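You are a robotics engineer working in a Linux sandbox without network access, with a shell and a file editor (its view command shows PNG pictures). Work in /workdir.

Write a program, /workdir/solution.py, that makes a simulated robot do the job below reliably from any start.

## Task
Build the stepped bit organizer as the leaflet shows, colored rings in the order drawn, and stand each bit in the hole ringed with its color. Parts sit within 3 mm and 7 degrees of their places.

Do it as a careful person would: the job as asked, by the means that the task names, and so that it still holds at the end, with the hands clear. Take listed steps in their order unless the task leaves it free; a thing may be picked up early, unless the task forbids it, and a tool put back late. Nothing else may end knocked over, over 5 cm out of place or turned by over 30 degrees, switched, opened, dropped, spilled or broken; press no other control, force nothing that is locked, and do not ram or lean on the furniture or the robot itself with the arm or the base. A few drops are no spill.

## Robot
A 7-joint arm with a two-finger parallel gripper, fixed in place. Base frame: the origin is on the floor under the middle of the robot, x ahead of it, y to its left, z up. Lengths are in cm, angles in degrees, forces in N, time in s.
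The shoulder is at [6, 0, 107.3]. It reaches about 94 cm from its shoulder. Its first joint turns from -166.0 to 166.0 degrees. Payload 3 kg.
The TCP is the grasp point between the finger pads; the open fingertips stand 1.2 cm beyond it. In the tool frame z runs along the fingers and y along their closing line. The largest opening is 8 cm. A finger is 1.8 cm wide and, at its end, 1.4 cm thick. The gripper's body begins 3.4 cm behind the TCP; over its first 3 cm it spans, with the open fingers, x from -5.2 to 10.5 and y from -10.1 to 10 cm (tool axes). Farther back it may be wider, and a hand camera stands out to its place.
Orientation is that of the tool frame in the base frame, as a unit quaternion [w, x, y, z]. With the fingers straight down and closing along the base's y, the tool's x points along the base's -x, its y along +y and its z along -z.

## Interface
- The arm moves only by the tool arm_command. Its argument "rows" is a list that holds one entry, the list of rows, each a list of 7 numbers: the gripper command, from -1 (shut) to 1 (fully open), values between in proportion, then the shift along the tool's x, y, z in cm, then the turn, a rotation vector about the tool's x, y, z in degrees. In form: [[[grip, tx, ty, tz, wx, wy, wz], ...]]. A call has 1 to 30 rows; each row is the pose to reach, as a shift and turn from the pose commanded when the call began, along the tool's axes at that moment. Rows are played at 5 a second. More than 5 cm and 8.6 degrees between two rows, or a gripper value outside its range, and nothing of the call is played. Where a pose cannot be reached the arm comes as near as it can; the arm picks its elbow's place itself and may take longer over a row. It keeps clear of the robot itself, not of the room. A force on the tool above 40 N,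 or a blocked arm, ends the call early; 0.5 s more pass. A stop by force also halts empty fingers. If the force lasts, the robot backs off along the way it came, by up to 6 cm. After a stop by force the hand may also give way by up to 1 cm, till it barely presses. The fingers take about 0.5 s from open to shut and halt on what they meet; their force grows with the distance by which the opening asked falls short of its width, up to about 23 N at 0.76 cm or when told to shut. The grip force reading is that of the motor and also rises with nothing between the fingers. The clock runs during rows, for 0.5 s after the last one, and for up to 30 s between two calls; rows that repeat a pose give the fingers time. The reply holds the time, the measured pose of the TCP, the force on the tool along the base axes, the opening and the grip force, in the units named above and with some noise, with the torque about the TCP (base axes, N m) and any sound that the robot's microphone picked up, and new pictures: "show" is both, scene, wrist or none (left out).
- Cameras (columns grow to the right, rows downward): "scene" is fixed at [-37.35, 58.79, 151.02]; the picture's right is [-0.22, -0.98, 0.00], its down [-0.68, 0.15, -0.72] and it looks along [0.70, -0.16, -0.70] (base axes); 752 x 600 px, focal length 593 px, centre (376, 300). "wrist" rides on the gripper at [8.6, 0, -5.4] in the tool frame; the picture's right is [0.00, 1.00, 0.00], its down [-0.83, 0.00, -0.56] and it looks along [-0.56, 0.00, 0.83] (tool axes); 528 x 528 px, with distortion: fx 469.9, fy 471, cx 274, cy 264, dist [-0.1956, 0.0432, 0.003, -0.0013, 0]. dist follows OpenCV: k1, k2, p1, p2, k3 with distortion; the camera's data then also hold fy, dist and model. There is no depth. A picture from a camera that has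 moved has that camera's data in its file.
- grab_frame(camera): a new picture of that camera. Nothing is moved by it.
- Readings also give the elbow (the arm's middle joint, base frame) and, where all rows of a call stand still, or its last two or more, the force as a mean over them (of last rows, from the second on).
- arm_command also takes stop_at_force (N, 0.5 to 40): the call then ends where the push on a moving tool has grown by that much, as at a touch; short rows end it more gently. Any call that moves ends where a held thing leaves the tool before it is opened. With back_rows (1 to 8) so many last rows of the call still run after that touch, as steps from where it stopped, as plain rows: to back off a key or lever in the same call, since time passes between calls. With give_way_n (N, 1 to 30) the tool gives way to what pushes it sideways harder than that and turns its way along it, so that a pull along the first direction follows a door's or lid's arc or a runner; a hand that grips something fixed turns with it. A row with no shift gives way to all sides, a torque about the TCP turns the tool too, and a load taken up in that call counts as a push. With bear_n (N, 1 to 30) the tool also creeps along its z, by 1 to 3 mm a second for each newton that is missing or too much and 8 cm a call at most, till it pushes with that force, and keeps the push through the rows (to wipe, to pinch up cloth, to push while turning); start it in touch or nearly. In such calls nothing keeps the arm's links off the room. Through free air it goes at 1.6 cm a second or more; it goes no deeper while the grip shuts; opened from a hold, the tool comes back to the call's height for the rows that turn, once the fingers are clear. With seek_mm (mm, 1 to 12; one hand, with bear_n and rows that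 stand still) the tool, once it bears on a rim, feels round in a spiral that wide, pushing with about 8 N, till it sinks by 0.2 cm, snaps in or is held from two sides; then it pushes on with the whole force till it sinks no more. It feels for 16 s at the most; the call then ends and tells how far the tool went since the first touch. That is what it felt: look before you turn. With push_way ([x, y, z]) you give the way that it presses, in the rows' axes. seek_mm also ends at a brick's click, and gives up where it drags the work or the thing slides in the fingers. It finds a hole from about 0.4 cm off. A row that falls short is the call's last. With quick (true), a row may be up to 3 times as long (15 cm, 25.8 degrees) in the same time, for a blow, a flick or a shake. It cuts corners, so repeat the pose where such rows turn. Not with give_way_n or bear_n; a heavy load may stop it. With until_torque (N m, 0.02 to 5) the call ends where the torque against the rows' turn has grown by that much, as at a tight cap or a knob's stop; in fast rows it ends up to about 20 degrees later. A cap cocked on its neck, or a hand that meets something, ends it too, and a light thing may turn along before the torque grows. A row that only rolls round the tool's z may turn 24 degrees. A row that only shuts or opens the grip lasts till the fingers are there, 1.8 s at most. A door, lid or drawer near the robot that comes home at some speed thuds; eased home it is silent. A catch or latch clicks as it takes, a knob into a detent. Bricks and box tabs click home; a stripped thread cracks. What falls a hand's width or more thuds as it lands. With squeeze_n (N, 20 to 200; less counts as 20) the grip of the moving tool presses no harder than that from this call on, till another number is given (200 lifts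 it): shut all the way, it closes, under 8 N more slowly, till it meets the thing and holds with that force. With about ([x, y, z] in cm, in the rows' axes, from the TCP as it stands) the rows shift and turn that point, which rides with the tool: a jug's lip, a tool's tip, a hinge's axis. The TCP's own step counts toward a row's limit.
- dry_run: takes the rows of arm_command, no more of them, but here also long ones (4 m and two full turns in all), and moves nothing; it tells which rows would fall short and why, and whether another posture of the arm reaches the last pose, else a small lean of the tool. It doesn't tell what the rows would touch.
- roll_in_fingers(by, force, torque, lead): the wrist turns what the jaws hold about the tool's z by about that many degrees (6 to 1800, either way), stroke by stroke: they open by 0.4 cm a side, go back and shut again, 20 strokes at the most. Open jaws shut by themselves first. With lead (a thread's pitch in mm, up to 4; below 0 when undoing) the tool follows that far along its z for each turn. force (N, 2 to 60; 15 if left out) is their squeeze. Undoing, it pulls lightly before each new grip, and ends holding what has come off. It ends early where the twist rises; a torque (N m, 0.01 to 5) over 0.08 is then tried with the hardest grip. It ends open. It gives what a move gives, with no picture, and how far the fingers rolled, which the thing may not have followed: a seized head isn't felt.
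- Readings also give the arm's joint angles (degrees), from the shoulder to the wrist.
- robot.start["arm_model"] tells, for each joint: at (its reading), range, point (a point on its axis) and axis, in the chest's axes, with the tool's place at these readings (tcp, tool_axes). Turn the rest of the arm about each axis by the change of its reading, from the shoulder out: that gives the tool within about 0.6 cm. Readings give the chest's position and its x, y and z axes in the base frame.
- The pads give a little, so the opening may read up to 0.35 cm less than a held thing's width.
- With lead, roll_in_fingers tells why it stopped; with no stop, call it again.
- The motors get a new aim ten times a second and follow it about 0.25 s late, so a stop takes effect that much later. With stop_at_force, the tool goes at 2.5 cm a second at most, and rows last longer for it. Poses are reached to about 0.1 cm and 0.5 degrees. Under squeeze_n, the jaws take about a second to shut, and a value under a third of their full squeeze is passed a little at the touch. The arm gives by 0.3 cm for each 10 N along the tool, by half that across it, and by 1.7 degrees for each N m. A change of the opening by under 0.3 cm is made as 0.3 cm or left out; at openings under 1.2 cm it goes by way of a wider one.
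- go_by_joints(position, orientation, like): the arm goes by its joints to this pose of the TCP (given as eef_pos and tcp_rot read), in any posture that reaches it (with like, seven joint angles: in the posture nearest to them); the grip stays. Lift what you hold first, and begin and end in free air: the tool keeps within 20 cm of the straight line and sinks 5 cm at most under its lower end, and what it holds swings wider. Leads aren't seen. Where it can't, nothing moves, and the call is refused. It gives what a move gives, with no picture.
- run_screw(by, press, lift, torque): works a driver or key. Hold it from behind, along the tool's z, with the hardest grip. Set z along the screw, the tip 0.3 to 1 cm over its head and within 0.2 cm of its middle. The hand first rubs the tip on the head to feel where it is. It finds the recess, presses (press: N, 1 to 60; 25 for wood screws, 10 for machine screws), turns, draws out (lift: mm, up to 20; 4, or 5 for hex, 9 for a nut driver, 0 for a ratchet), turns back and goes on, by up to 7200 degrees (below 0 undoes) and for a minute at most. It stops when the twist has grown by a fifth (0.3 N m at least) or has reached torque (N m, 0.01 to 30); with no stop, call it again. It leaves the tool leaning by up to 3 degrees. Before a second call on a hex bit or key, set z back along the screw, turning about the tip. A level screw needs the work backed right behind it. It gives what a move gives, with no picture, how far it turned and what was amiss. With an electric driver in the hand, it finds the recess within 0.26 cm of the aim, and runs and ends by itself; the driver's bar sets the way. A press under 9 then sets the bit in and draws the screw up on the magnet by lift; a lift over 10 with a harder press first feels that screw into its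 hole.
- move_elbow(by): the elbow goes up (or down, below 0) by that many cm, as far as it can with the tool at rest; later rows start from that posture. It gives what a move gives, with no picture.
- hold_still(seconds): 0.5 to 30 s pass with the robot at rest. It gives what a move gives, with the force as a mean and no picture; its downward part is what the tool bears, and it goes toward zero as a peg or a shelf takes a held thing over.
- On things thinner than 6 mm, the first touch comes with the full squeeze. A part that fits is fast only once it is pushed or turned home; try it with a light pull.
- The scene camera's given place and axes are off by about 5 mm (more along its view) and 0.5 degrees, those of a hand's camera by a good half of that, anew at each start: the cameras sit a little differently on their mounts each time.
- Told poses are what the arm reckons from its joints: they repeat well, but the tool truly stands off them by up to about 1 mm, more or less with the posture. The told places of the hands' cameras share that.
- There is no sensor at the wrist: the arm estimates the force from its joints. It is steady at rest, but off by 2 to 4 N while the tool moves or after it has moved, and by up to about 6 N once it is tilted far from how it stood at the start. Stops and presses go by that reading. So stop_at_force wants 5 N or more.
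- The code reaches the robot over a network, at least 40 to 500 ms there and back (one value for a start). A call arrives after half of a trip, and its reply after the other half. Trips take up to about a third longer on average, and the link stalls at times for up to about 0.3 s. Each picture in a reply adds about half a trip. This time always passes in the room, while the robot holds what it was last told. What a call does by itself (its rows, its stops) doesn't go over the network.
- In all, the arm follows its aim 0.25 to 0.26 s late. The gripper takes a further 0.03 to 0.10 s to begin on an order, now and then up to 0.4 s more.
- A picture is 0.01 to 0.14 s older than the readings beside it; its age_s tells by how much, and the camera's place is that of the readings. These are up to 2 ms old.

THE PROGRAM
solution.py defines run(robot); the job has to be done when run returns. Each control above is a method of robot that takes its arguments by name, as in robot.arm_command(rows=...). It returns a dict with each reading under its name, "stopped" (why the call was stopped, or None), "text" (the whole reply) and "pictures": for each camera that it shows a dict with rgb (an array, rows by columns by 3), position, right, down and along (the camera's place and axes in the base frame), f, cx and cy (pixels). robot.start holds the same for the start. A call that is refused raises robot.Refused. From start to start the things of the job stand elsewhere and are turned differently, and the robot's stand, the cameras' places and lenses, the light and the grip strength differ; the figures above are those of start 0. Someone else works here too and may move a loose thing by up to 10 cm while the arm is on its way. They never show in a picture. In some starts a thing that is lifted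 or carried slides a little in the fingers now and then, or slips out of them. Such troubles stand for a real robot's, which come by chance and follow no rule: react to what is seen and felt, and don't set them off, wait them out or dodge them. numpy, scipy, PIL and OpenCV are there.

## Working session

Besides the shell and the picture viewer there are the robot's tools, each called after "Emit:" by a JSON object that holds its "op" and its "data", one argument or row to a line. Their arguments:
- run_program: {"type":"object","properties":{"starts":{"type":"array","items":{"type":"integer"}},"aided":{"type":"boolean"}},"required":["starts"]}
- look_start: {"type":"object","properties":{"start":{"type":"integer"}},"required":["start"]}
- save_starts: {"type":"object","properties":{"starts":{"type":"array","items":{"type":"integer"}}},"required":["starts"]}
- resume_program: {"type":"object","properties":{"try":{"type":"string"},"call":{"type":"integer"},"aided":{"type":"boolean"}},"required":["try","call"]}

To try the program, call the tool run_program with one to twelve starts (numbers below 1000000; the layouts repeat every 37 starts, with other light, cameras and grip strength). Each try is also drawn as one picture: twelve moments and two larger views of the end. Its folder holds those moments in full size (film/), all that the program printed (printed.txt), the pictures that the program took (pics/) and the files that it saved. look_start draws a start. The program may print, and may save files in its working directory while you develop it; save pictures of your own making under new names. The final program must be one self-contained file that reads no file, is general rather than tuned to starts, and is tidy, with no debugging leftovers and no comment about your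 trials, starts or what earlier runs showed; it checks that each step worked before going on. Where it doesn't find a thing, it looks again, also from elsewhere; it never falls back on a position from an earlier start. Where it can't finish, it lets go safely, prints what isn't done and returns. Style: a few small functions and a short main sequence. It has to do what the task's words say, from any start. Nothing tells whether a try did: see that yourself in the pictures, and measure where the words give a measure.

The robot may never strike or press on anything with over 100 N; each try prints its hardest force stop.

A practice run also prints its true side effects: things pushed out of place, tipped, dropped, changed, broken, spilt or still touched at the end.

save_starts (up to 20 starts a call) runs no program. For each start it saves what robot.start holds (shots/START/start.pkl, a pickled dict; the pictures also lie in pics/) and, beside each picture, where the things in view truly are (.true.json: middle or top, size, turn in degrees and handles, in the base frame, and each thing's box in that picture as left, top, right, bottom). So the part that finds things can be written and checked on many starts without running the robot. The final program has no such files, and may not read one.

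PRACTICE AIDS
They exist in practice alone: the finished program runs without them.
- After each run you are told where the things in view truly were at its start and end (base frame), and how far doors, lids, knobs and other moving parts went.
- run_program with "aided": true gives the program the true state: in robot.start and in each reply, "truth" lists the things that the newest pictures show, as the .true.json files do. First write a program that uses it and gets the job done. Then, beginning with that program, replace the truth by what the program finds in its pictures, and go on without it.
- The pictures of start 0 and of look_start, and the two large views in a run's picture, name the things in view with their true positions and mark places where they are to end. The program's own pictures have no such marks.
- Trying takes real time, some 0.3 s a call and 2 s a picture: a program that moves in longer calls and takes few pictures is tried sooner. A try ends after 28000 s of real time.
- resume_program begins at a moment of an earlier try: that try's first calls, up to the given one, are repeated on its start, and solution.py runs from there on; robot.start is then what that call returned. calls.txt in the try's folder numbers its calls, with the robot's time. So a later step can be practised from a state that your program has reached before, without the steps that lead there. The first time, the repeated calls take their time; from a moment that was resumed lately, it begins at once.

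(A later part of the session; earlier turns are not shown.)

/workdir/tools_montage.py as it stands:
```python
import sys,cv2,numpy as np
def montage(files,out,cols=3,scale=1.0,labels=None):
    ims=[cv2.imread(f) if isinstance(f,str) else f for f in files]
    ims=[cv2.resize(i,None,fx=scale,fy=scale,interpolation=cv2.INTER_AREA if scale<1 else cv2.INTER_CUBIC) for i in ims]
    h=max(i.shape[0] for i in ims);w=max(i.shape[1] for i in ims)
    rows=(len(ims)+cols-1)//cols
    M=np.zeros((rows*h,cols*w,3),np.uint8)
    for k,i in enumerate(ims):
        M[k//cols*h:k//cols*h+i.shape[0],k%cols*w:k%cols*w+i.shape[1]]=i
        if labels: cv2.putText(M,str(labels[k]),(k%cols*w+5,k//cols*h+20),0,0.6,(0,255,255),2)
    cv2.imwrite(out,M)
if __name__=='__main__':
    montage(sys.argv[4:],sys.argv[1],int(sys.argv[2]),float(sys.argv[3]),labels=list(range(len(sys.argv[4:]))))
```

```bash
cd /workdir && cat src/c_vision.py src/d_arm.py
```

```text
# ----------------------------------------------------------------------------------------- vision

class View:
    """One picture, with the pose of its camera and what the hand hides in it."""

    def __init__(self, picture):
        self.light = (picture["rgb"].astype(np.float32) / 255) ** 2.2
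        self.size = np.array(self.light.shape[1::-1])
        self.focal = np.array([picture["f"], picture.get("fy", picture["f"])])
        self.centre = np.array([picture["cx"], picture["cy"]])
        self.lens = picture.get("dist", np.zeros(5))
        axes = np.array([picture["right"], picture["down"], picture["along"]]).T
        self.pose = shift(*picture["position"])
        self.pose[:3, :3] = Rotation.from_matrix(axes).as_matrix()
        self.hand, self.fingers = None, []

    def mount_on(self, hand_position, mount, gap):
        """Takes the hand's turn from the camera's finer reading, then puts the camera on its true mount."""
        self.hand = self.pose @ inv(CAMERA_MOUNT)
        self.hand[:3, 3] = hand_position
        self.pose = self.hand @ mount
        self.fingers = [solid.moved(self.hand @ pose) for pose in finger_poses(gap) for solid in FINGER]
        return self

    def pixels(self, local):
        """Where points of the camera's frame appear."""
        flat = np.clip(local[..., :2] / np.maximum(local[..., 2:], 1e-3), -1.2, 1.2)
        k1, k2, p1, p2, k3 = self.lens
        square = (flat ** 2).sum(-1, keepdims=True)
        gain = 1 + square * (k1 + square * (k2 + square * k3)) + 2 * flat @ [[p2], [p1]]
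        return (flat * gain + square * [p2, p1]) * self.focal + self.centre

    def project(self, points):
        return self.pixels(apply(inv(self.pose), points))

    def shows(self, points, others=(), margin=0.05):
        pixels = self.project(points)
        shown = ((pixels > 5) & (pixels < self.size - 6)).all(1)
        for solid in [*others, *self.fingers]:
            shown &= ~solid.hides(points, self.pose[:3, 3], margin)
        return shown

    @staticmethod
    def read(image, pixels):
        rows = pixels.astype(np.float32).reshape(len(pixels), -1, 2)
        values = cv2.remap(image, rows, None, cv2.INTER_LINEAR, borderMode=cv2.BORDER_REPLICATE)
        return values.reshape(pixels.shape[:-1] + image.shape[2:])

    @cached_property
    def tones(self):
        return np.log(cv2.GaussianBlur(self.light, (0, 0), 1.2) + 0.003)

    @cached_property
    def colours(self):
        return self.tones @ np.float32([[0, 1, 0], [1, -1, -1], [0, 0, 1]])

    def colour_at(self, points, others=()):
        """The median colour of the points, or None where most of them are hidden."""
        shown = self.shows(points, others, margin=-0.02)
        if shown.mean() > 0.5:
            return np.median(self.read(self.colours, self.project(points[shown])), axis=0)

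    @cached_property
    def edge_maps(self):
        """How clear an edge is at each pixel, for eight directions of its normal."""
        dy, dx = np.gradient(self.tones, axis=(0, 1))
        slopes = np.array([norm(dx * np.cos(a) + dy * np.sin(a), axis=2) for a in np.arange(8) * np.pi / 8])
        slopes = np.maximum(slopes - np.roll(slopes, 4, axis=0), 0)
        return np.array([cv2.GaussianBlur(s ** 2 / (s ** 2 + 0.08 ** 2), (0, 0), 1.0) for s in slopes])

    def edge_offsets(self, pixels, normals, reach):
        """The distance along each normal to the best edge within reach, and a weight for it."""
        across, along = np.arange(-reach - 3, reach + 3.1, 0.5), np.arange(-2, 3)
        grid = (pixels[:, None, None] + across[:, None, None] * normals[:, None, None]
                + along[:, None] * (normals[:, ::-1] * (1, -1))[:, None, None])
        profiles = self.read(self.light, grid).mean(2)
        slope = norm(gaussian_filter1d(profiles, 1.6, axis=1, order=1), axis=2)
        slope /= profiles.mean((1, 2))[:, None] + 0.005
        peaks = (slope >= np.roll(slope, 1, 1)) & (slope > np.roll(slope, -1, 1)) & (np.abs(across) <= reach)
        best = np.argmax(slope * peaks * np.exp(-(across / reach) ** 2), axis=1)
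        rows = np.arange(len(best))
        before, top, after = (slope[rows, (best + k) % len(across)] for k in (-1, 0, 1))
        offsets = across[best] + 0.25 * (before - after) / np.minimum(before - 2 * top + after, -1e-9)
        weights = peaks[rows, best] * top ** 2 / (top ** 2 + 0.05 ** 2)
        return np.clip(offsets, -reach, reach), weights


class Trace:
    """The visible edge points of a (shape, pose) piece in a view, and how they move with the unknowns.
    seat(view, x) takes points from the base frame, where the piece is expected, to the camera's."""

    def __init__(self, piece, view, seat, x, others):
        (shape, pose), local = piece, seat(view, x)
        points, tangents = shape.outline(inv(local @ pose)[:3, 3])
        points, tangents = apply(pose, points), tangents @ pose[:3, :3].T
        shown = view.shows(apply(view.pose @ local, points), others)
        points, tangents = points[shown], tangents[shown]
        self.view, self.pixels = view, view.pixels(apply(local, points))
        ahead = view.pixels(apply(local, points + 0.01 * tangents)) - self.pixels
        self.normals = ahead[:, ::-1] * (1, -1) / (norm(ahead, axis=1)[:, None] + 1e-12)
        self.motion = np.array([view.pixels(apply(seat(view, x + 1e-3 * unit), points)) - self.pixels
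                                for unit in np.eye(len(x))]) / 1e-3

    def clarity(self, changes):
        """The summed clarity of the picture's edges under the trace, for many changes of the unknowns."""
        moved = np.clip(np.rint(self.pixels + np.tensordot(changes, self.motion, 1)), 0, self.view.size - 1)
        columns, rows = np.moveaxis(moved.astype(int), -1, 0)
        direction = np.rint(np.arctan2(self.normals[:, 1], self.normals[:, 0]) * 8 / np.pi).astype(int) % 8
        return self.view.edge_maps[direction, rows, columns].sum(1)

    def misses(self, reach):
        offsets, weights = self.view.edge_offsets(self.pixels, self.normals, reach)
        return np.c_[(self.motion * self.normals).sum(2).T, offsets, weights]


def vote(traces, spread):
    """Draws changes of the unknowns at random and closes in on the one that covers most edges."""
    random, count = np.random.default_rng(0), sum(len(trace.pixels) for trace in traces)
    changes = np.zeros((1, len(spread)))
    for scale, keep in ((1, 60), (0.35, 30), (0.15, 10), (0.06, 1)):
        changes = np.r_[changes, np.resize(changes, (2000, len(spread)))
                        + scale * spread * random.normal(size=(2000, len(spread)))]
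        score = sum(trace.clarity(changes) for trace in traces) / count
        changes = changes[np.argsort(0.002 * ((changes / spread) ** 2).sum(1) - score)[:keep]]
    return changes[0]


def align(pieces, views, seat, spread, others=(), wide=True):
    """The unknowns, of the given prior spread, that lay the edges of the (shape, pose) pieces on those
    of the pictures, and the share of their visible edges that the pictures then confirm."""
    spread = np.array(spread, float)
    x = np.zeros(len(spread))
    screens = [[*others, *solids_of(pieces[:k] + pieces[k + 1:])] for k in range(len(pieces))]
    for reach in [None, 5, 3, 2, 2] if wide else [3, 2]:
        traces = [Trace(piece, view, seat, x, screen) for view in views for piece, screen in zip(pieces, screens)]
        traces = [trace for trace in traces if len(trace.pixels)]
        if sum(len(trace.pixels) for trace in traces) < 12:
            return 0 * x, 0.0
        if reach is None:
            x = vote(traces, spread)
            continue
        table = np.vstack([trace.misses(reach) for trace in traces])
        slopes, offsets, weights, change = table[:, :-2], table[:, -2], table[:, -1], 0 * x
        for _ in range(8):
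            trust = 0.2 * weights / (1 + ((offsets - slopes @ change) / (0.25 * reach)) ** 2)
            change = np.linalg.solve(slopes.T * trust @ slopes + np.diag(spread ** -2),
                                     slopes.T @ (trust * offsets) - x / spread ** 2)
        x = x + change
    return x, np.mean(weights * (np.abs(offsets - slopes @ change) < 0.8))


def fit_together(pieces, views, spread, pivot, others=(), wide=True):
    """The motion that brings the pieces to where they are seen; the spread is along and about the pivot."""
    back = inv(pivot)
    x, support = align(pieces, views, lambda view, x: inv(view.pose) @ pivot @ from_vector(x) @ back,
                       spread, others, wide)
    return pivot @ from_vector(x) @ back, support


def fit(shape, pose, views, spread, others=(), pivot=None, wide=True):
    motion, support = fit_together([(shape, pose)], views, spread, pose if pivot is None else pivot, others, wide)
    return motion @ pose, support


def colour_distance(difference, colour):
    """How far a colour against the wood is from the named one; glare makes that paler or deeper."""
    seen, named = difference * (0.4, 1, 1), np.multiply(COLOURS[colour], (0.4, 1, 1))
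    return norm(seen - np.multiply.outer(np.clip(seen @ named / (named @ named + 1e-9), 0.8, 1.6), named), axis=-1)


def colours_agree(part, pose, views, others):
    """How well the part's visible patches have their colours, from 0 to 1; plain wood proves less."""
    scores, solids = [], part.shape.at(pose) + others
    for view, (colour, patch, wood) in product(views, part.swatches(pose)):
        normal, sight = np.cross(*(patch[[3, 6]] - patch[0])), view.pose[:3, 3] - patch[0]
        patch, wood = view.colour_at(patch, others), view.colour_at(wood, solids)
        if patch is not None and wood is not None and normal @ sight > 0.3 * norm(normal) * norm(sight):
            scores.append((np.exp(-(colour_distance(patch - wood, colour) / 0.8) ** 4), 1 + 3 * (colour != "wood")))
    if not scores:
        return 0.85
    values, weights = np.transpose(scores)
    return np.average(values, weights=weights) * (1.0 if weights.max() > 1 else 0.85)


def plan_grid(half, step):
    """Level points round the origin, as rows along y and columns along x."""
    x, y = np.meshgrid(*(step * np.arange(-int(h / step), int(h / step) + 1) for h in half))
    return np.dstack([x, y, 0 * x])


def match(view, image, middle, radius, step, pattern, angles, others=()):
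    """The level poses at which pattern(pose) matches the image as seen from above, the best first."""
    points = apply(middle, plan_grid((radius, radius), step))
    plan = View.read(image, view.project(points))
    hidden = ~view.shows(points.reshape(-1, 3), others).reshape(points.shape[:2])
    if hidden.all():
        return []
    plan[hidden] = np.median(plan[~hidden], axis=0)
    plan += np.random.default_rng(0).normal(0, 0.03, plan.shape).astype(np.float32)
    centre, found = len(plan) // 2, []
    for angle in angles:
        turned = cv2.warpAffine(plan, cv2.getRotationMatrix2D((centre, centre), float(angle), 1), plan.shape[:2],
                                borderMode=cv2.BORDER_REPLICATE)
        template = pattern(middle @ turn(z=angle)).astype(np.float32)
        scores = cv2.matchTemplate(turned, template, cv2.TM_CCOEFF_NORMED)
        for _ in range(3):
            _, score, _, corner = cv2.minMaxLoc(scores)
            x, y = step * (np.array(corner) + np.array(template.shape[1::-1]) // 2 - centre)
            found.append((score, middle @ turn(z=angle) @ shift(x, y)))
            cv2.circle(scores, corner, min(template.shape[:2]) // 2, 0, -1)
    return [pose for score, pose in sorted(found, key=lambda entry: -entry[0]) if score > 0.33]


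def spot_station(view):
    """The station's rough pose, from the pattern of the green mat with the base and the block on it."""
    points = plan_grid((46, 22), 1.0) + (0, -1, MAT_Z - 0.1)
    flat, raised = points.reshape(-1, 3), points.reshape(-1, 3) + (0, 0, 1)
    covered = np.min([solid.distance(raised) for solid in BASE.solids + BLOCK.at(BLOCK_PLACE)], axis=0) < 0
    pattern = ((MAT.distance(flat) < 0) & ~covered).reshape(points.shape[:2])
    green = view.tones @ np.float32([-0.5, 1, -0.5])
    green = np.clip(green - np.median(green), 0, 0.4)
    found = match(view, green, shift(45, 10, BASE_HEIGHT - 1), 110, 1.0, lambda _: pattern, np.arange(-180, 30, 1.5))
    return found[0] @ shift(0, 1, 1) if found else None


def spot_part(part, attitude, view, ground, others):
    """Rough poses of the part, lying in that attitude somewhere round the given pose of the ground."""
    resting = part.grounded(attitude)
    size = np.ptp(apply(resting, part.shape.skin), axis=0)
    step, resting = 0.12 + max(size) / 150, shift(z=-size[2] / 2) @ resting
    points = plan_grid(size[:2] / 2 + 0.5 + size[2] / 3, step)

    def pattern(pose):
        eye = apply(inv(pose @ resting), view.pose[:3, 3])
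        behind = apply(inv(resting), points.reshape(-1, 3)) * 2 - eye
        colours = np.tile(np.mean([COLOURS["mat"], COLOURS["bench"]], axis=0), (len(behind), 1))
        for colour, solid in [("wood", solid) for solid in part.shape.solids] + list(part.rings) * int(eye[2] > 0):
            colours[solid.hides(behind, eye, 0)] = COLOURS[colour]
        return cv2.GaussianBlur(colours.reshape(points.shape), (0, 0), 1.0)

    kept = []
    for pose in match(view, view.colours, ground @ shift(z=size[2] / 2), 120 * step, step, pattern,
                      np.arange(0, 360, 75 / max(size)), others):
        if len(kept) < 2 and not any(near(pose, other, 2.5, 15) for other in kept):
            kept.append(pose)
    return [pose @ resting for pose in kept]


def spot_heads(colour, views, point, mat, others):
    """Points round the given one at which the views agree on a blob of that colour, the best first.
    The points on the mat give the white balance."""
    level = plan_grid((14, 14), 0.35).reshape(-1, 3) + (*point[:2], BASE_HEIGHT)
    points = np.vstack([level + (0, 0, z) for z in np.arange(BENCH_Z + 0.6, 9.5, 0.4)])
    scores = np.ones(len(points))
    for view in views:
        shown = mat[view.shows(mat, others)]
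        wood = np.median(view.read(view.colours, view.project(shown)), axis=0) - COLOURS["mat"] if len(shown) else 0
        alike = np.exp(-(colour_distance(view.colours - wood, colour) / 0.5) ** 2).astype(np.float32)
        blobs = np.maximum(cv2.GaussianBlur(alike, (0, 0), 5) - cv2.GaussianBlur(alike, (0, 0), 18), 0)
        scores *= view.read(blobs, view.project(points).reshape(-1, len(level), 2)).ravel() * view.shows(points)
    heads = []
    for head in points[np.argsort(-scores)[:min((scores > 0.05).sum(), 1500)]]:
        if all(norm(head - other) > 2 for other in heads) and 0.3 < clearance(head[None], others) < 1.6:
            heads.append(head)
    return heads[:3]


def confirm(part, guess, views, spread, others):
    """How well the pictures confirm the part at about the guessed pose, from 0 to 1, and its fitted pose."""
    pose, support = fit(part.shape, guess, views, spread, others, guess @ shift(*part.shape.skin.mean(0)))
    return support * colours_agree(part, pose, views, others), pose


# -------------------------------------------------------------------------------------------- arm

class Setback(Exception):
    """A step has not worked."""


class Blocked(Setback):
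    """A part cannot be taken as it lies."""


class Arm:
    """The robot's arm. Rows count from the pose last commanded, so that pose is kept as the aim."""

    def __init__(self, robot):
        self.robot, self.reply = robot, robot.start
        self.aim, self.opening, self.mount = self.pose, 8.0, CAMERA_MOUNT
        self.shoulder = np.add(robot.start["chest position"], robot.start["arm_model"]["point"][1])

    @property
    def pose(self):
        pose = shift(*self.reply["eef_pos"])
        pose[:3, :3] = Rotation.from_quat(np.roll(self.reply["tcp_rot"], -1)).as_matrix()
        return pose

    @property
    def gap(self):
        return self.reply["finger_gap"]

    def outward(self, point):
        return bearing(point - self.shoulder)

    def twist(self, pose):
        """About the last joint's angle at that pose."""
        return wrap(self.outward(pose[:3, 3]) - bearing(pose[:3, 1]) + 135) - 45

    def stretch(self, pose):
        """About how far the wrist is from the shoulder at that pose."""
        flange = apply(pose, (0, 0, -20.7)) - self.shoulder
        along = flange @ pose[:3, 2]
        return np.hypot(along, np.sqrt(flange @ flange - along ** 2) - 8.8)

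    def may_reach(self, pose):
        return 22 < self.stretch(pose) < 71.2 and -196 < self.twist(pose) < 106

    def raised(self, pose, height):
        """The pose at that height at least, drawn in towards the shoulder as far as the reach demands."""
        inward = turn(z=self.outward(pose[:3, 3]))[:3, 0] * -0.5
        poses = (shift(*k * inward[:2], max(height - pose[2, 3], 0)) @ pose for k in range(20))
        return next(filter(self.may_reach, poses), shift(z=max(height - pose[2, 3], 0)) @ pose)

    def line(self, start, end, step=3.0, angle=7.0):
        """Poses along a straight move, with the hand turning the way that its last joint allows."""
        spin = wrap(self.outward(end[:3, 3]) - self.outward(start[:3, 3])) + self.twist(start) - self.twist(end)
        tilt, way = to_vector(inv(turn(z=spin) @ start) @ end)[3:], end[:3, 3] - start[:3, 3]
        count = int(max(norm(way) / step, (abs(spin) + norm(tilt)) / angle)) + 1
        poses = [turn(z=share * spin) @ start @ turn(*share * tilt) for share in np.arange(1, count + 1) / count]
        for i, pose in enumerate(poses):
            pose[:3, 3] = start[:3, 3] + way * (i + 1) / count
        return poses

    def row(self, pose, opening):
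        return [float(np.clip(opening / 4 - 1, -1, 1)), *to_vector(inv(self.aim) @ pose).tolist()]

    def reaches(self, waypoints):
        legs = [self.line(start, end, 15, 36) for start, end in zip([self.aim, *waypoints], waypoints)]
        rows = [self.row(pose, self.opening) for leg in legs for pose in leg]
        return "would fall short" not in self.robot.dry_run(rows=[rows])

    def play(self, poses, **options):
        """Runs through the poses and tells why they were stopped, if they were."""
        for first in range(0, len(poses), 22):
            batch = poses[first:first + 22]
            self.reply = self.robot.arm_command(rows=[[self.row(pose, self.opening) for pose in batch]], **options)
            self.aim = batch[-1]
            if self.reply["stopped"] or not near(self.aim, self.pose, 1.0, 3):
                self.aim = shift(*(self.pose - self.aim)[:3, 3]) @ self.aim
                if not near(self.aim, self.pose, 1.0, 0.7):
                    self.aim = self.pose
                return self.reply["stopped"] or "the arm fell short"

    def move(self, *waypoints, step=3.0):
        legs = [self.line(start, end, step) for start, end in zip([self.aim, *waypoints], waypoints)]
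        if reason := self.play([pose for leg in legs for pose in leg + leg[-1:] * (len(leg) > 1)]):
            raise Setback(reason)

    def feel(self, pose, force):
        """Moves gently towards the pose, as far as nothing pushes back with that force."""
        self.play(self.line(self.aim, pose, 0.4), stop_at_force=force)

    def wiggle(self, centre, radius):
        """Presses lightly, circles and twists about the centre, so that a part on a rim finds its way in."""
        poses = []
        for i in range(1, 22):
            size = min(i / 10, 1) * (i < 20)
            step = turn(z=75 * i) @ shift(size * radius, 0, -0.14) @ turn(z=size * 0.5 * np.sin(1.9 * i) - 75 * i)
            poses.append(centre @ step @ inv(centre) @ self.aim)
        self.play(poses, stop_at_force=14)

    def grip(self, *openings, **options):
        self.reply = self.robot.arm_command(rows=[[self.row(self.aim, opening) for opening in openings]], **options)
        self.opening = openings[-1]
        if options or self.reply["stopped"]:
            self.aim = self.pose

    def look(self):
        """A picture from the hand, once it has settled; the pose read then also corrects the aim."""
        self.reply = self.robot.arm_command(rows=[[self.row(self.aim, self.opening)] * 2], show="wrist")
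        view = View(self.reply["pictures"]["wrist"]).mount_on(self.reply["eef_pos"], self.mount, self.gap)
        share = 0.3 if near(self.aim, view.hand, 0.2, 0.7) else 1.0
        self.aim = self.aim @ from_vector(share * to_vector(inv(self.aim) @ view.hand))
        return view

    def viewpoints(self, point, distance, side, elevation):
        """Poses from which the camera faces the point, lower and lower; side counts from straight outward."""
        for angle in range(elevation, 29, -4):
            camera = turn(z=self.outward(point) + side + 90) @ turn(x=90 + angle) @ shift(z=-distance)
            yield shift(*point) @ camera @ inv(self.mount)
```

```bash
cd /workdir && cat src/e_job.py
```

```text
# -------------------------------------------------------------------------------------- the bench

class Job:
    """The arm, the poses of the station, the base and the block, the leaflet's steps, and what is held."""

    def __init__(self, robot):
        self.arm = Arm(robot)
        self.station = self.base = self.block = self.held = self.hold = None
        self.sides = [Side("left side", -1), Side("right side", 1)]
        self.rails = [Rail(name, step) for step, name in enumerate(LEAFLET)]
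        rows = [[Bit(colour, rail) for colour in ring_places(rail.name)] for rail in self.rails[::-1]]
        self.steps = [self.sides, *([rail] for rail in self.rails), *rows]
        self.bits, self.parts = sum(rows, []), sum(self.steps, [])

    def set_station(self, pose):
        self.station, self.base, self.block = pose, pose, pose @ BLOCK_PLACE
        for side in self.sides:
            side.pose = pose @ side.parking

    def at(self, x, y, z=0.0):
        return apply(self.station, (x, y, z))

    def solids(self, *but):
        """The base, the block and the located parts, except those of the named shapes."""
        pieces = [(BASE, self.base), (BLOCK, self.block)] + [(part.shape, part.pose) for part in self.parts]
        return solids_of((shape, pose) for shape, pose in pieces if pose is not None and shape not in but)

    def obstacles(self, *but):
        return self.solids(*but) + [solid.moved(self.station) for solid in FURNITURE]

    def is_free(self, socket):
        return all(part.pose is None or norm((part.pose - socket)[:3, 3]) > 1 for part in self.parts)

    def frame(self):
        """The base and the sides and rails that are built on it, each as its shape and pose."""
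        return [(BASE, self.base)] + [(part.shape, part.pose) for part in self.sides + self.rails if part.done]

    def goal(self, part):
        if isinstance(part, Bit):
            return Place(part.rail.pose @ part.hole, part.entry, [(part.rail.shape, part.rail.pose)])
        return Place(self.base @ part.goal, part.entry, self.frame())

    def move_base(self, pose):
        """Notes that the base has shifted on the mat, along with all that is built on it."""
        self.base = shift(*pose[:2, 3], self.base[2, 3]) @ turn(z=bearing(pose[:, 0]))
        for part in self.parts:
            if part.done:
                part.pose = self.base @ part.goal

    def move_block(self, pose):
        """Notes that the block has shifted on the mat, along with the bits in it."""
        for bit in self.in_block():
            bit.pose = pose @ inv(self.block) @ bit.pose
        self.block = pose

    def in_block(self):
        block = BLOCK.at(self.block)
        return [bit for bit in self.bits if bit.pose is not None and clearance(bit.pose[None, :3, 3], block) < 0]

    def rests(self, part):
        """Free places where the part can be set down to be taken anew, in groups from the best to the worst."""
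        loose = self.solids(part.shape, BLOCK)
        groups = [[Place(self.station @ spot @ part.grounded(attitude)) for spot in part.rest_spots]
                  for attitude in part.attitudes]
        if isinstance(part, Bit):
            groups.insert(0, [Place(self.block @ hole, HOLE_DEPTH, [(BLOCK, self.block)]) for hole in BLOCK_HOLES])
        return [[place for place in group if clearance(apply(place.pose, part.shape.skin), loose) > 1.5]
                for group in groups]

    def travel(self, pose, lead=0.0):
        """Goes up, across and down to the pose, no higher than the hand, its load and the lead call for."""
        arm, obstacles = self.arm, self.obstacles() + [HEADROOM.moved(self.station)]
        load = [apply(self.hold, self.held.shape.skin)] if self.held else []
        skin = np.vstack([BODY_SKIN, finger_skin(max(arm.gap, arm.opening)), *load])
        for height in min(arm.aim[2, 3], pose[2, 3] + lead) + np.arange(0, 40, 1.0):
            start, end = arm.raised(arm.aim, height), arm.raised(pose, max(height, pose[2, 3] + lead))
            if all(clearance(apply(p, skin), obstacles) > 1.4 for p in [start, *arm.line(start, end, 2)]):
                return arm.move(start, end, pose, step=2.5 if self.held else 4.0)
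        raise Setback("there is no free way")

    def look_at(self, point, distance, side=0, elevation=58):
        arm, obstacles = self.arm, self.obstacles()
        for farther, share in product((0, 6, 12), (1, 0.6, 0.3, 0)):
            for pose in arm.viewpoints(point, distance + farther, side * share, elevation):
                skin = apply(pose, np.vstack([BODY_SKIN, finger_skin(8)]))
                if arm.may_reach(pose) and clearance(skin, obstacles) > 2.5 and arm.reaches([pose]):
                    self.travel(pose)
                    return arm.look()
        raise Setback("there is no viewpoint")


# ---------------------------------------------------------------------------------------- finding

def station_sightings(arm):
    """Rough poses of the station: from the scene camera, then from the hand, raised and swung round."""
    arm.move(shift(z=max(108 - arm.aim[2, 3], 0)) @ arm.aim)
    yield spot_station(View(arm.robot.start["pictures"]["scene"]))
    for direction in (30, -20, 80, -70):
        arm.move(shift(*arm.shoulder) @ turn(z=direction) @ shift(38, 0, 20) @ FINGERS_DOWN)
        yield spot_station(View(arm.robot.grab_frame(camera="scene")["pictures"]["scene"]))
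        yield spot_station(arm.look())


def find_station(job):
    """Locates the station by its base, and gives the view that has confirmed it."""
    for rough in station_sightings(job.arm):
        if rough is not None:
            job.set_station(rough)
            view = job.look_at(job.at(0, -2), 44)
            pose, support = fit(BASE, rough, [view], (1.5, 1.5, 0.4, 0.3, 0.3, 1.5))
            if support > 0.6:
                job.set_station(pose)
                return view
    raise Setback("the base is not found")


def calibrate(job, overview):
    """Finds the hand camera's true mount along with the base's pose, from views all round the base."""
    views = [overview] + [job.look_at(job.at(x, 0), distance, side)
                          for x, distance, side in ((6, 27, 85), (10, 21, 0), (-6, 27, -85), (-10, 21, 0))]
    station, mount = job.station, job.arm.mount
    pieces, others = [(BASE, station)], job.solids(BASE)
    corners = apply(station, [(x, y, 0) for x in (-10, 10) for y in (-7, 7)])
    motions = [fit_together(pieces, [view], (0.6, 0.6, 0.5, 0.4, 0.4, 0.5), station, others)[0] for view in views]
    seen = np.array([view.project(apply(motion, corners)) for view, motion in zip(views, motions)])
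    level = shift(*station[:2, 3], BASE_HEIGHT) @ turn(z=bearing(station[:, 0]))
    spread = np.array([1, 1, 0.04, 0.02, 0.02, 1, 0.4, 0.4, 0.5, 0.4, 0.4, 0.4])

    def seat(view, x):
        return inv(view.hand @ mount @ from_vector(x[6:])) @ level @ from_vector(x[:6]) @ inv(station)

    def misses(x):
        return np.r_[np.ravel([view.pixels(apply(seat(view, x), corners)) for view in views] - seen), x / spread]

    x = least_squares(misses, np.zeros(12), loss="soft_l1").x
    change, support = align(pieces, views, lambda view, change: seat(view, x + change), spread / 2, others, False)
    note("calibrate", x + change, support)
    if support < 0.6:
        raise Setback("the hand camera could not be calibrated")
    job.set_station(level @ from_vector((x + change)[:6]))
    job.arm.mount = mount @ from_vector((x + change)[6:])


def track(job, pieces, views):
    """Where the first of the pieces, a slab, now stands on the mat; the other pieces go with it."""
    others, best, found = job.solids(*dict(pieces)), 0.45, None
    for x, y in sorted(product(range(-9, 10, 3), repeat=2), key=norm):
        moved = [(shape, shift(x, y) @ pose) for shape, pose in pieces]
        motion, support = fit_together(moved, views, (1, 1, 0.01, 0.01, 0.01, 3), moved[0][1], others)
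        if support > best:
            best, found = support, motion @ moved[0][1]
        if best > 0.68:
            break
    if found is None:
        raise Setback("it is not found")
    note("track", inv(pieces[0][1]) @ found, best)
    return found


def survey_block(job):
    """Measures the block; the heads' colours tell which hole holds each of the bits not yet seen."""
    views = [job.look_at(apply(job.block, (0, 0, 2)), 34, side, 66) for side in (0, 50)]
    job.move_block(track(job, [(BLOCK, job.block)], views))
    bits = [bit for bit in job.bits if bit.pose is None and bit.lost is None]
    holes = [job.block @ hole for hole in BLOCK_HOLES if job.is_free(job.block @ hole)]
    woods = [view.colour_at(apply(job.block, plan_grid((7, 10), 1).reshape(-1, 3))) for view in views]
    distances = np.zeros((len(bits), len(holes)))
    for (view, wood), (i, bit), (k, hole) in product(zip(views, woods), enumerate(bits), enumerate(holes)):
        head = view.colour_at(apply(hole, bit.crown))
        distances[i, k] += 0.5 if head is None or wood is None else colour_distance(head - wood, bit.colour) / 2
    for i, k in zip(*linear_sum_assignment(distances ** 2)):
        note("bit", bits[i].colour, k, distances[i, k])
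        if distances[i, k] < 0.8:
            bits[i].pose = holes[k]


def survey_base(job):
    """Measures the base with what is built on it, and gives the views."""
    views = [job.look_at(apply(job.base, (0, 0, 4)), 36, side, 62) for side in (-35, 35)]
    job.move_base(track(job, job.frame(), views))
    return views


def sockets(job, part):
    """The poses in which the part stands in one of the free holes or slots that take it."""
    if isinstance(part, Bit):
        poses = [job.block @ hole for hole in BLOCK_HOLES]
        poses += [job.goal(bit).pose for bit in job.bits if bit.rail.done]
    else:
        poses = [job.base @ part.goal] + ([job.station @ part.parking] if isinstance(part, Side) else [])
    return list(filter(job.is_free, poses))


def guesses(job, part, views, point):
    """Groups of rough poses of the part round the point, the likelier ones first."""
    yield [pose for pose in sockets(job, part) if norm(pose[:2, 3] - point[:2]) < 8]
    if isinstance(part, Bit):
        mat = apply(job.station, plan_grid((38, 14), 1.0).reshape(-1, 3) + (0, -5, MAT_Z + 0.2))
        for head in spot_heads(part.colour, views, point, mat, job.obstacles()):
            yield [shift(*head) @ attitude @ shift(z=-HEAD_MIDDLE) for attitude in part.lies]
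    else:
        ground, others = shift(*point[:2], BASE_HEIGHT + part.level), job.solids()
        for attitude in part.lies:
            yield [guess for view in views for guess in spot_part(part, attitude, view, ground, others)]


def plausible(job, part, pose):
    """Whether the part would there stand in a socket, or else rest on something without cutting into it."""
    if any(near(pose, socket, 1.5, 15) for socket in sockets(job, part)):
        return True
    points = np.vstack([part.shape.skin] + [solid.pose[:3, 3] for solid in part.shape.solids])
    return abs(clearance(apply(pose, points), job.obstacles())) < 0.5


def locate(job, part, views, point):
    """Gives the part the plausible pose round the point that the views confirm best, if there is one."""
    others, best, found = job.solids(), part.proof, None
    for group in guesses(job, part, views, point):
        for guess in group:
            score, pose = confirm(part, guess, views, part.wide_spread, others)
            if score > best and plausible(job, part, pose):
                best, found = score, pose
        if best > 1.3 * part.proof:
            break
    part.pose = found
    note("locate", part.name, best, None if part.pose is None else inv(job.station) @ part.pose)


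def search(job, part):
    """Looks where the part was last seen, then all over the bench; other lost parts are noted on the way."""
    points = [job.at(x, y, MAT_Z) for x, y in ((-36, -3), (-12, -6), (12, -6), (34, -3), (-52, 8), (52, 0))]
    if part.lost is not None:
        last = np.r_[part.lost[:2, 3], points[0][2]]
        points = [last] + sorted(points, key=lambda point: norm(point - last))
    job.arm.opening = 8
    for point in points:
        views = [job.look_at(point, part.sight, side, 64) for side in (-40, 40)]
        for other in [part] + [rail for rail in job.rails if isinstance(part, Rail) and rail is not part]:
            if other.pose is None:
                locate(job, other, views, point)
        if part.pose is not None:
            return
    raise Setback("it is not found")


def inspect(job, part, views):
    """Measures the part anew; it counts as lost if it is not about where it was."""
    score, pose = confirm(part, part.pose, views, part.spread, job.solids(part.shape) + [MAT.moved(job.station)])
    note("inspect", part.name, score, inv(part.pose) @ pose)
    if score < 0.75 * part.proof:
        part.lose(part.pose)
        raise Setback("it is not where it was")
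    part.pose = pose


def seated(job, part):
    goal = job.goal(part).pose
    return part.miss(part.pose, goal).max() < 0.3 and lean(inv(goal) @ part.pose) < 6
```

```bash
cd /workdir && cat src/f_plan.py; cat devtail.py; cat sab.py
```

```text
# --------------------------------------------------------------------------------------- planning

# A grip, the fingers' opening for it, the part's pose as it is taken, and where and how it is put.
Plan = namedtuple("Plan", "grip opening source place")

STANDOFF = shift(z=-5.5)


def awkwardness(job, hand):
    """Prefers a hand that points down, faces the leaflet and has not far to go, on an arm that is bent."""
    facing = wrap(bearing(hand[:3, 1]) - bearing(job.station[:3, 0]) - 180)
    way = abs(job.arm.twist(hand) - job.arm.twist(job.arm.aim)) / 800 + norm((hand - job.arm.aim)[:3, 3]) / 50
    return (180 - lean(hand)) / 30 + abs(facing) / 150 + way + max(job.arm.stretch(hand) - 70, 0) / 2


def stances(job, part, grip, poses):
    """The part's poses, of the given ones and their equals, at which the grip may be reached; the best first."""
    found = []
    for (k, pose), spin in product(enumerate(poses), part.spins):
        hand = pose @ spin @ grip.pose
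        if hand[2, 2] < -0.3 and job.arm.may_reach(hand):
            found.append((awkwardness(job, hand), k, pose @ spin))
    return sorted(found, key=lambda entry: entry[0])


def free_opening(hand, width, obstacles, own, spares):
    """The widest of the openings with which the hand gets to that pose without a touch, if there is one."""
    way = [hand @ shift(z=-back) for back in (0, 1.5, 3.5, 5.5)]
    if all(clearance(apply(pose, BODY_SKIN), obstacles + own) > 0.35 for pose in way):
        for spare in spares:
            skin = finger_skin(width + spare)
            if all(clearance(apply(pose, skin), obstacles) > min(spare / 5, 0.15) for pose in way):
                return width + spare


def berths(job, part, grip, places):
    """The places in which the part can be put with that grip, each in the part's best spin first."""
    obstacles = job.obstacles(part.shape)
    for _, k, pose in stances(job, part, grip, [place.pose for place in places]):
        if free_opening(pose @ grip.pose, grip.width, obstacles, part.shape.at(pose), [0.7]):
            yield places[k]._replace(pose=pose)


def plans(job, part, places, grips):
    """Ways to take the part and put it in one of the places, the cheapest first."""
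    obstacles, ranked = job.obstacles(part.shape), []
    for grip in grips:
        sources = stances(job, part, grip, [part.pose])
        if sources and (targets := stances(job, part, grip, [place.pose for place in places])):
            ranked.append((grip.cost + sources[0][0] + targets[0][0], grip, sources))
    for spares in ((1.4, 0.8), (0.4, 0.2)):
        for _, grip, sources in sorted(ranked, key=lambda entry: entry[0]):
            for _, _, pose in sources:
                if opening := free_opening(pose @ grip.pose, grip.width, obstacles, part.shape.at(pose), spares):
                    yield from (Plan(grip, opening, pose, place) for place in islice(berths(job, part, grip, places), 1))
                    break


def choose_plan(job, part, options):
    """The first plan that the arm can follow, for groups of places each with the grips that suit them."""
    for places, grips in options:
        for plan in islice(plans(job, part, places, grips), 10):
            pick, put = plan.source @ plan.grip.pose, plan.place.pose @ plan.grip.pose
            if job.arm.reaches([pick @ STANDOFF, pick, shift(z=4) @ pick, shift(z=4) @ put, put]):
                return plan
    raise Blocked("no grip reaches it")


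def choose_place(job, groups):
    """The first of the places that can be reached with the part as it lies in the fingers now."""
    grip = Grip(inv(job.hold), job.arm.gap, 0)
    for places in groups:
        for place in islice(berths(job, job.held, grip, places), 6):
            if job.arm.reaches([shift(z=4) @ place.pose @ grip.pose, place.pose @ grip.pose]):
                return place
    raise Setback("it cannot be put anywhere as it is held")


# --------------------------------------------------------------------------------------- handling

def take(job, part, options):
    """Goes over the part, measures it from there, grips it and lifts it. Tells where it is to go."""
    arm = job.arm
    plan = choose_plan(job, part, options)
    for _ in range(3):
        standoff, arm.opening = plan.source @ plan.grip.pose @ STANDOFF, plan.opening
        job.travel(standoff)
        inspect(job, part, [arm.look()])
        plan = choose_plan(job, part, options)
        if near(plan.source @ plan.grip.pose @ STANDOFF, standoff, 1.2, 6):
            break
    else:
        raise Setback("it is not seen the same way twice")
    pick = plan.source @ plan.grip.pose
    note("take", part.name, inv(job.station) @ pick, plan.opening, plan.grip.cost, inv(job.station) @ plan.place.pose)
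    arm.opening = plan.opening
    arm.move(pick @ shift(z=-3.2), step=1.0)
    arm.feel(pick, 10)
    part.lose(part.pose)
    if not near(arm.pose, pick, 0.3, 2):
        raise Setback("the fingers met something")
    arm.grip(min(plan.grip.width + 0.1, plan.opening - 0.3), 0, 0, **{} if plan.grip.square else {"give_way_n": 8})
    job.held, job.hold = part, inv(plan.grip.pose)
    arm.move(shift(z=3.2) @ arm.aim, step=0.8)
    measure_hold(job, arm.look())
    if near(job.hold @ plan.grip.pose, np.eye(4), 0.3, 3):
        return plan.place
    return choose_place(job, [[plan.place], *job.rests(part)])


def measure_hold(job, view):
    """Measures how the part lies in the fingers; a slide has to show clearly to be believed."""
    part, expected, others = job.held, view.hand @ job.hold, job.solids()
    if job.arm.gap < 0.6:
        raise Setback("it has slipped out of the fingers")
    pose, support = fit(part.shape, expected, [view], (0.04, 0.04, 0.02, 0.5, 1, 0.3), others, view.hand, False)
    for spread in ((0.08, 0.05, 0.3, 0.7, 2.5, 0.5), (0.5, 0.1, 0.7, 5, 7, 2)):
        if support < 0.9:
            slid, better = fit(part.shape, expected, [view], spread, others, view.hand)
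            if better > support + 0.05 + spread[0] / 5:
                pose, support = slid, better
    note("hold", inv(view.hand) @ pose @ inv(job.hold), support, job.arm.gap)
    if support < 0.3:
        raise Setback("it does not lie in the fingers as it should")
    job.hold = inv(view.hand) @ pose
    return pose


def measure_place(job, place, view):
    """Where this picture shows the place to be, by its marks."""
    others = job.solids(*dict(place.marks)) + job.held.shape.at(view.hand @ job.hold)
    motion, support = fit_together(place.marks, [view], (0.15, 0.15, 0.04, 0.05, 0.05, 0.3), place.pose, others)
    if support < 0.8:
        shifted, better = fit_together(place.marks, [view], (0.7, 0.7, 0.04, 0.05, 0.05, 2), place.pose, others)
        if better > support + 0.1:
            motion, support = shifted, better
    note("place", inv(place.pose) @ motion @ place.pose, support)
    if support < 0.35:
        raise Setback("its place is not where it was")
    return motion @ place.pose


def line_up(job, place):
    """Brings the held part just over its place, and tells where the pictures show that place."""
    arm, part, target = job.arm, job.held, place.pose
    over = shift(z=place.entry + part.hover)
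    in_sight = isinstance(part, Bit) and lean(target @ inv(job.hold)) > 128
    if place.marks and not in_sight:
        job.travel(over @ target @ inv(job.hold) @ part.aside)
        view = arm.look()
        measure_hold(job, view)
        target = measure_place(job, place, view)
    job.travel(over @ target @ inv(job.hold), lead=1.5)
    for _ in range(3):
        view = arm.look()
        pose = measure_hold(job, view)
        if place.marks and in_sight:
            target = measure_place(job, place, view)
        miss = part.miss(pose, over @ target)
        note("line up", inv(over @ target) @ pose, miss)
        if miss[:2].max() > part.play / 2 or miss[2] > 0.2:
            arm.move(over @ target @ inv(pose) @ arm.aim)
        if miss[:2].max() < (2 * part.play if place.marks else 0.5) and miss[2] < 0.3:
            break
    return target


def put(job, place):
    """Lowers the held part into its place and lets go once it is seen to be down."""
    arm, part = job.arm, job.held
    for offset in (0, 0, 1, -1, 2, -2):
        target = line_up(job, place)
        above = arm.aim @ shift(offset * part.play)
        bottom = shift(z=-place.entry - part.hover - 0.3) @ above
        if offset:
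            arm.move(above)
        arm.feel(bottom, 6)
        note("touch", inv(target) @ arm.pose @ job.hold)
        if place.entry and part.miss(arm.pose @ job.hold, target)[2] > 0.3:
            arm.wiggle(target, 1.6 * part.play)
            arm.feel(shift(z=bottom[2, 3] - arm.aim[2, 3]) @ arm.aim, 7)
        pose = measure_hold(job, arm.look())
        note("down", inv(target) @ pose, arm.reply["ft_force"])
        if part.miss(pose, target)[2] < (0.3 if place.entry else 0.6):
            if place.marks and place.marks[0][0] is not BLOCK:
                job.move_base(target @ inv(place.pose) @ job.base)
            return release(job, target if place.entry else pose)
        arm.move(shift(z=above[2, 3] - arm.aim[2, 3] + 0.5) @ arm.aim, step=0.8)
    raise Setback("it does not go in")


def release(job, pose):
    arm = job.arm
    job.held.pose, job.held = pose, None
    arm.grip(arm.gap + 0.8, arm.gap + 0.8)
    arm.move(arm.aim @ STANDOFF, step=1.5)


def lay_down(job):
    """Lowers the held part onto the free front of the mat, just as it hangs, and lets go."""
    arm, part = job.arm, job.held
    low = apply(arm.aim @ job.hold, part.shape.skin)[:, 2].min()
    job.travel(shift(*job.at(0, -15, MAT_Z + 4) - (*arm.aim[:2, 3], low)) @ arm.aim)
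    arm.feel(shift(z=-7) @ arm.aim, 6)
    release(job, None)
    part.lose(arm.aim)


def free_hand(job):
    """Backs the hand off after a setback; what it still holds is set down."""
    arm, part = job.arm, job.held
    arm.look()
    if part and arm.gap > 0.6:
        try:
            arm.move(shift(z=2) @ arm.aim, step=0.8)
            put(job, choose_place(job, job.rests(part)))
        except Setback as setback:
            note("SETBACK in free_hand", str(setback))
            if job.held:
                lay_down(job) if arm.gap > 0.6 else free_hand(job)
        return
    if part:
        job.held = None
        part.lose(arm.pose @ job.hold)
    if clearance(apply(arm.aim, finger_skin(arm.gap)), job.obstacles()) < 1.5 or arm.aim[2, 3] < BASE_HEIGHT + 7:
        arm.move(arm.aim @ STANDOFF, step=1.5)


# -------------------------------------------------------------------------------------- the job

def install(job, part):
    """Takes the part to its goal and checks that it sits there, or else to a rest for a better grip."""
    if part.pose is None:
        search(job, part)
    if not seated(job, part):
        direct = [job.goal(part)], [grip for grip in part.grips if grip.square]
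        put(job, take(job, part, [direct] + [(rests, part.grips) for rests in job.rests(part)]))
        inspect(job, part, [job.arm.look()])
    note("seated?", inv(job.goal(part).pose) @ part.pose)
    if seated(job, part):
        part.pose, part.done = job.goal(part).pose, True


def make_room(job, part):
    """Moves the bit that is most in the hand's way to the part to a hole of the block farther off."""
    def distance(pose):
        return norm(pose[:2, 3] - middle[:2] + 2 * turn(z=job.arm.outward(middle))[:2, 0])

    middle = apply(part.pose, part.shape.skin.mean(0))
    for bit in sorted(job.in_block(), key=lambda bit: distance(bit.pose)):
        holes = [place for place in job.rests(bit)[0] if distance(place.pose) > max(distance(bit.pose) + 2, 8)]
        if bit is not part and holes and distance(bit.pose) < 12:
            put(job, take(job, bit, [(holes, [grip for grip in bit.grips if grip.square])]))
            return inspect(job, bit, [job.arm.look()])


def review(job):
    """Looks over the organizer; a part that is not seen to sit in its place counts as not done."""
    job.arm.opening = 8
    views = survey_base(job)
    for part in job.parts:
        if part.done and (attempt(job, inspect, part, views) or not seated(job, part)):
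            part.done = False


def attempt(job, step, *arguments):
    """Runs a step. If it meets a setback, this frees the hand and gives the setback."""
    try:
        step(job, *arguments)
    except (Setback, job.arm.robot.Refused) as setback:
        name = " ".join([step.__name__] + [part.name for part in arguments[:1]])
        print(f"{name}: {setback}")
        note("SETBACK", name, str(setback), job.station is not None and inv(job.station) @ job.arm.pose)
        if step is not free_hand and job.station is not None and attempt(job, free_hand):
            attempt(job, free_hand)
        return setback


def prepare(job):
    calibrate(job, find_station(job))
    survey_block(job)


def build(job, rounds):
    """Goes through the leaflet's steps in their order; within a step, what fails is tried again."""
    for parts in job.steps:
        for repeat, part, again in product(range(rounds), parts, (False, True)):
            setback = not part.done and attempt(job, install, part)
            if isinstance(setback, Blocked):
                if repeat and part in job.bits:
                    attempt(job, make_room, part)
            elif setback and again:
                attempt(job, survey_base)
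                attempt(job, survey_block)
        if not all(part.done or part in job.bits for part in parts):
            return


def withdraw(job):
    job.arm.move(job.arm.raised(job.arm.aim, BASE_HEIGHT + 20))


def run(robot):
    job = Job(robot)
    if not all(attempt(job, prepare) for _ in range(3)):
        attempt(job, search, job.rails[0])
        build(job, rounds=4)
        attempt(job, review)
        build(job, rounds=2)
    attempt(job, withdraw)
    missing = [part.name for part in job.parts if not part.done]
    print("Not done: " + ", ".join(missing) if missing else "The organizer is built and filled.")


# ===== development only =====
import pickle as _pickle, time as _time, traceback as _tb
np.set_printoptions(precision=2, suppress=True, linewidth=200)
_LOG, _VIEWS, _JOB = [], [], []
def _fmt(a):
    if isinstance(a, np.ndarray) and a.shape == (4, 4): return str(to_vector(a).round(2))
    if isinstance(a, (float, np.floating)): return f"{a:.2f}"
    return str(a)
def note(*a):
    t = _JOB[0].arm.reply.get("time_s", 0) if _JOB else 0
    _LOG.append(f"{t:.0f}s v{len(_VIEWS)-1} " + " ".join(_fmt(x) for x in a))
    if _JOB: open("notes.txt", "a").write(_LOG[-1] + "\n")
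_look = Arm.look
def _look2(self):
    v = _look(self); j = _JOB[0]
    _VIEWS.append(dict(pic=self.reply["pictures"]["wrist"], eef=self.reply["eef_pos"], gap=self.gap, mount=self.mount, t=self.reply["time_s"],
                       station=j.station, held=j.held and j.held.name, hold=j.hold, poses={p.name: p.pose for p in j.parts}, truth=self.reply.get("truth")))
    return v
Arm.look = _look2
_play = Arm.play
def _play2(self, poses, **o):
    r = _play(self, poses, **o)
    if r and not o: note("STOP", r, self.reply["ft_force"])
    return r
Arm.play = _play2
_grip = Arm.grip
def _grip2(self, *a, **o):
    before = self.pose; _grip(self, *a, **o)
    if o or self.reply["stopped"]: note("GRIP", self.reply["stopped"], inv(before) @ self.pose, self.reply["ft_force"], self.gap)
Arm.grip = _grip2
_init = Job.__init__
def _init2(self, robot):
    _init(self, robot); _JOB[:] = [self]
Job.__init__ = _init2
_run = run
def run(robot):
    t = _time.process_time(); _LOG.clear(); _VIEWS.clear()
    try:
        _run(robot)
    except Exception:
        note("CRASH", _tb.format_exc()); print(_tb.format_exc()[-600:])
    note("cpu", _time.process_time() - t)
    for v in _VIEWS:
        v["pic"] = dict(v["pic"], rgb=cv2.imencode(".jpg", v["pic"]["rgb"], [cv2.IMWRITE_JPEG_QUALITY, 97, cv2.IMWRITE_JPEG_SAMPLING_FACTOR, cv2.IMWRITE_JPEG_SAMPLING_FACTOR_444])[1])
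    _pickle.dump(_VIEWS, open("views.pkl", "wb"))

_key = {}
_take = take
def take(job, part, options):
    place = _take(job, part, options)
    x, y = job.station[:2, 3]
    if not _key:
        sets = [{"white bit": (0, 0, 1), "black bit": (-9, -8, 3), "green bit": (-10, 3, 2)},
                {"teal bit": (-1.5, 2, 3), "red bit": (-3, 0, 4), "grey bit": (0.5, 0.5, 4)},
                {"yellow bit": (-6, -2, 4), "brown bit": (-8, -3, 4), "blue bit": (-5, 1, 3)},
                {"purple bit": (-7, 2, 4), "orange bit": (-4, -1, 4), "pink bit": (-12, -2, 5)}]
        _key["drops"] = sets[int(job.arm.robot.start["pictures"]["scene"]["rgb"].sum()) % 4]
        note("DROPS", _key["drops"])
    if part.name in _key["drops"]:
        dx, dy, dz = _key["drops"].pop(part.name); arm = job.arm
        arm.move(shift(z=4) @ arm.aim)
        arm.move(shift(*job.station[:3, :3] @ (dx, dy, dz - 4)) @ arm.aim @ turn(y=6))
        arm.grip(3.5, 3.5, 3.5); arm.move(shift(z=3) @ arm.aim); arm.grip(0, 0, 0)
        raise Setback("dropped on purpose")
    return place
```

```bash
cd /workdir && ls runs | tail -20; ls runs/020_start5; cat dbg.py; grep -h -E "STOP|GRIP" runs/020_start*/notes.txt | cut -c1-220
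```

```text
017_start8
018_start0
018_start25
018_start8
019_start10
019_start21
019_start22
019_start28
019_start30
019_start32
019_start5
019_start7
019_start8
019_start9
020_start21
020_start31
020_start5
020_start7
020_start8
020_start9
calls.txt
film
film.png
notes.txt
pics
printed.txt
solution.py
views.pkl
import pickle,json,time,sys
import sol
from sol import *
from tools_montage import montage
np.set_printoptions(precision=3,suppress=True,linewidth=200)
def image(v,g=0.65):
    return (255*np.clip(v.light,0,1)**(g/2.2)).astype(np.uint8)[...,::-1].copy()
def draw(v,items,others=(),scale=1,im=None):
    im=image(v) if im is None else im
    if scale!=1: im=cv2.resize(im,None,fx=scale,fy=scale,interpolation=cv2.INTER_CUBIC)
    for k,(shape,pose) in enumerate(items):
        t=Trace((shape,pose),v,lambda view,x: inv(view.pose),np.zeros(1),others)
        for p in t.pixels: cv2.circle(im,tuple(int(round(16*((q+.5)*scale-.5))) for q in p),12,[(0,255,0),(255,255,0),(0,255,255),(255,0,255)][k%4],-1,cv2.LINE_AA,4)
    return im
MOUNT0=CAMERA_MOUNT@from_vector([-0.135,0.19,0.68,-0.13,-0.16,0.08])
S0=shift(43.55,46.4,77.4)@turn(z=-45)@shift(0,3)
def load(run,mount=MOUNT0):
    out={}
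    for n,r,l in pickle.load(open(f'runs/{run}/log.pkl','rb')):
        if 'wrist' in r['pictures']: out[n]=View(r['pictures']['wrist']).mount_on(l['eef_pos'],mount,l['finger_gap'])
    return out
import glob
class FakeRobot:
    def __init__(s): s.start=pickle.load(open('/workdir/shots/0/start.pkl','rb'))
PARTS={p.name:p for p in Job(FakeRobot()).parts}
def rundir(run): return glob.glob(f'/workdir/runs/{run:03d}_*')[0] if isinstance(run,int) else run
def views(run):
    L=pickle.load(open(rundir(run)+'/views.pkl','rb')); return L
def getview(d,mount=None):
    v=View(dict(d['pic'],rgb=cv2.imdecode(d['pic']['rgb'],1))).mount_on(d['eef'],d['mount'] if mount is None else mount,d['gap']); v.d=d; return v
def overlay(L,i,scale=1):
    """view i with the state as it stood at the next picture (so after this one's fit)"""
    v=getview(L[i]); n=L[min(i+1,len(L)-1)]; items=[(PARTS[k].shape,p) for k,p in L[i]['poses'].items() if p is not None]
    held=[]
    if L[i]['held']: held=[(PARTS[L[i]['held']].shape,v.hand@(n['hold'] if n['held']==L[i]['held'] else L[i]['hold']))]
    solids=[s for sh,p in held for s in sh.at(p)]
    im=draw(v,held,scale=scale); 
    for sh,p in items:
        t=Trace((sh,p),v,lambda view,x: inv(view.pose),np.zeros(1),solids)
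        for q in t.pixels: cv2.circle(im,tuple(int(round(16*((a+.5)*scale-.5))) for a in q),10,(255,255,0),-1,cv2.LINE_AA,4)
    return im
if __name__=='__main__':
    L=views(int(sys.argv[1])); idx=[int(a) for a in sys.argv[2:]]
    montage([overlay(L,i) for i in idx],'/workdir/tmp/m.png',min(4,len(idx)),0.8 if len(idx)>3 else 1,labels=idx)
156s v27 GRIP None [-0.   -0.01 -0.02 -0.   -0.    0.  ] [-0.9, -0.1, 0.7] 3.25
651s v83 GRIP None [-0.    0.   -0.01 -0.    0.   -0.  ] [1.2, -1.4, 1.6] 1.19
740s v98 GRIP stopped in row 1: the force on the tool passed its limit at 40 N (the readings are from after the stop); the commanded pose is now the measured one [-0.07 -0.11  0.03  0.25 -0.3  -0.16] [1.3, -1.5, 2.5] 1.1
860s v114 GRIP None [-0.03 -0.04  0.03  0.04  0.    0.11] [1.9, -1.8, 2.1] 1.19
171s v27 GRIP None [ 0.01  0.01  0.03  0.   -0.   -0.  ] [-0.4, -0.9, -0.7] 3.15
1997s v317 GRIP None [0.11 0.08 0.16 0.32 0.12 0.  ] [-1.0, -1.5, 0.0] 1.28
126s v21 STOP stopped in row 6: the held thing left the tool; the commanded pose is now the measured one [1.1, -1.0, 0.4]
154s v25 STOP stopped in row 5: the held thing left the tool; the commanded pose is now the measured one [0.4, -1.0, -0.7]
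242s v40 GRIP None [ 0.03  0.06  0.01 -0.14  0.32  0.36] [-0.4, 0.3, 2.3] 0.00
750s v105 GRIP None [-0.02 -0.01  0.01 -0.    0.    0.  ] [1.4, -3.3, -0.8] 2.17
792s v110 GRIP None [ 0.    0.01 -0.01 -0.    0.   -0.  ] [0.5, -0.6, -0.5] 2.10
226s v37 GRIP None [-0.07 -0.11 -0.21 -0.18  0.18 -0.  ] [0.8, 3.3, 2.8] 3.20
257s v42 STOP stopped in row 6: the held thing left the tool; the commanded pose is now the measured one [0.6, 1.2, 0.2]
352s v56 STOP stopped in row 6: the held thing left the tool; the commanded pose is now the measured one [-0.1, 0.9, -2.6]
754s v104 GRIP None [ 0.01  0.   -0.01 -0.   -0.   -0.  ] [1.0, -0.2, 2.0] 1.16
764s v105 STOP stopped in row 22: the held thing left the tool; the commanded pose is now the measured one [0.7, -0.5, 1.8]
```

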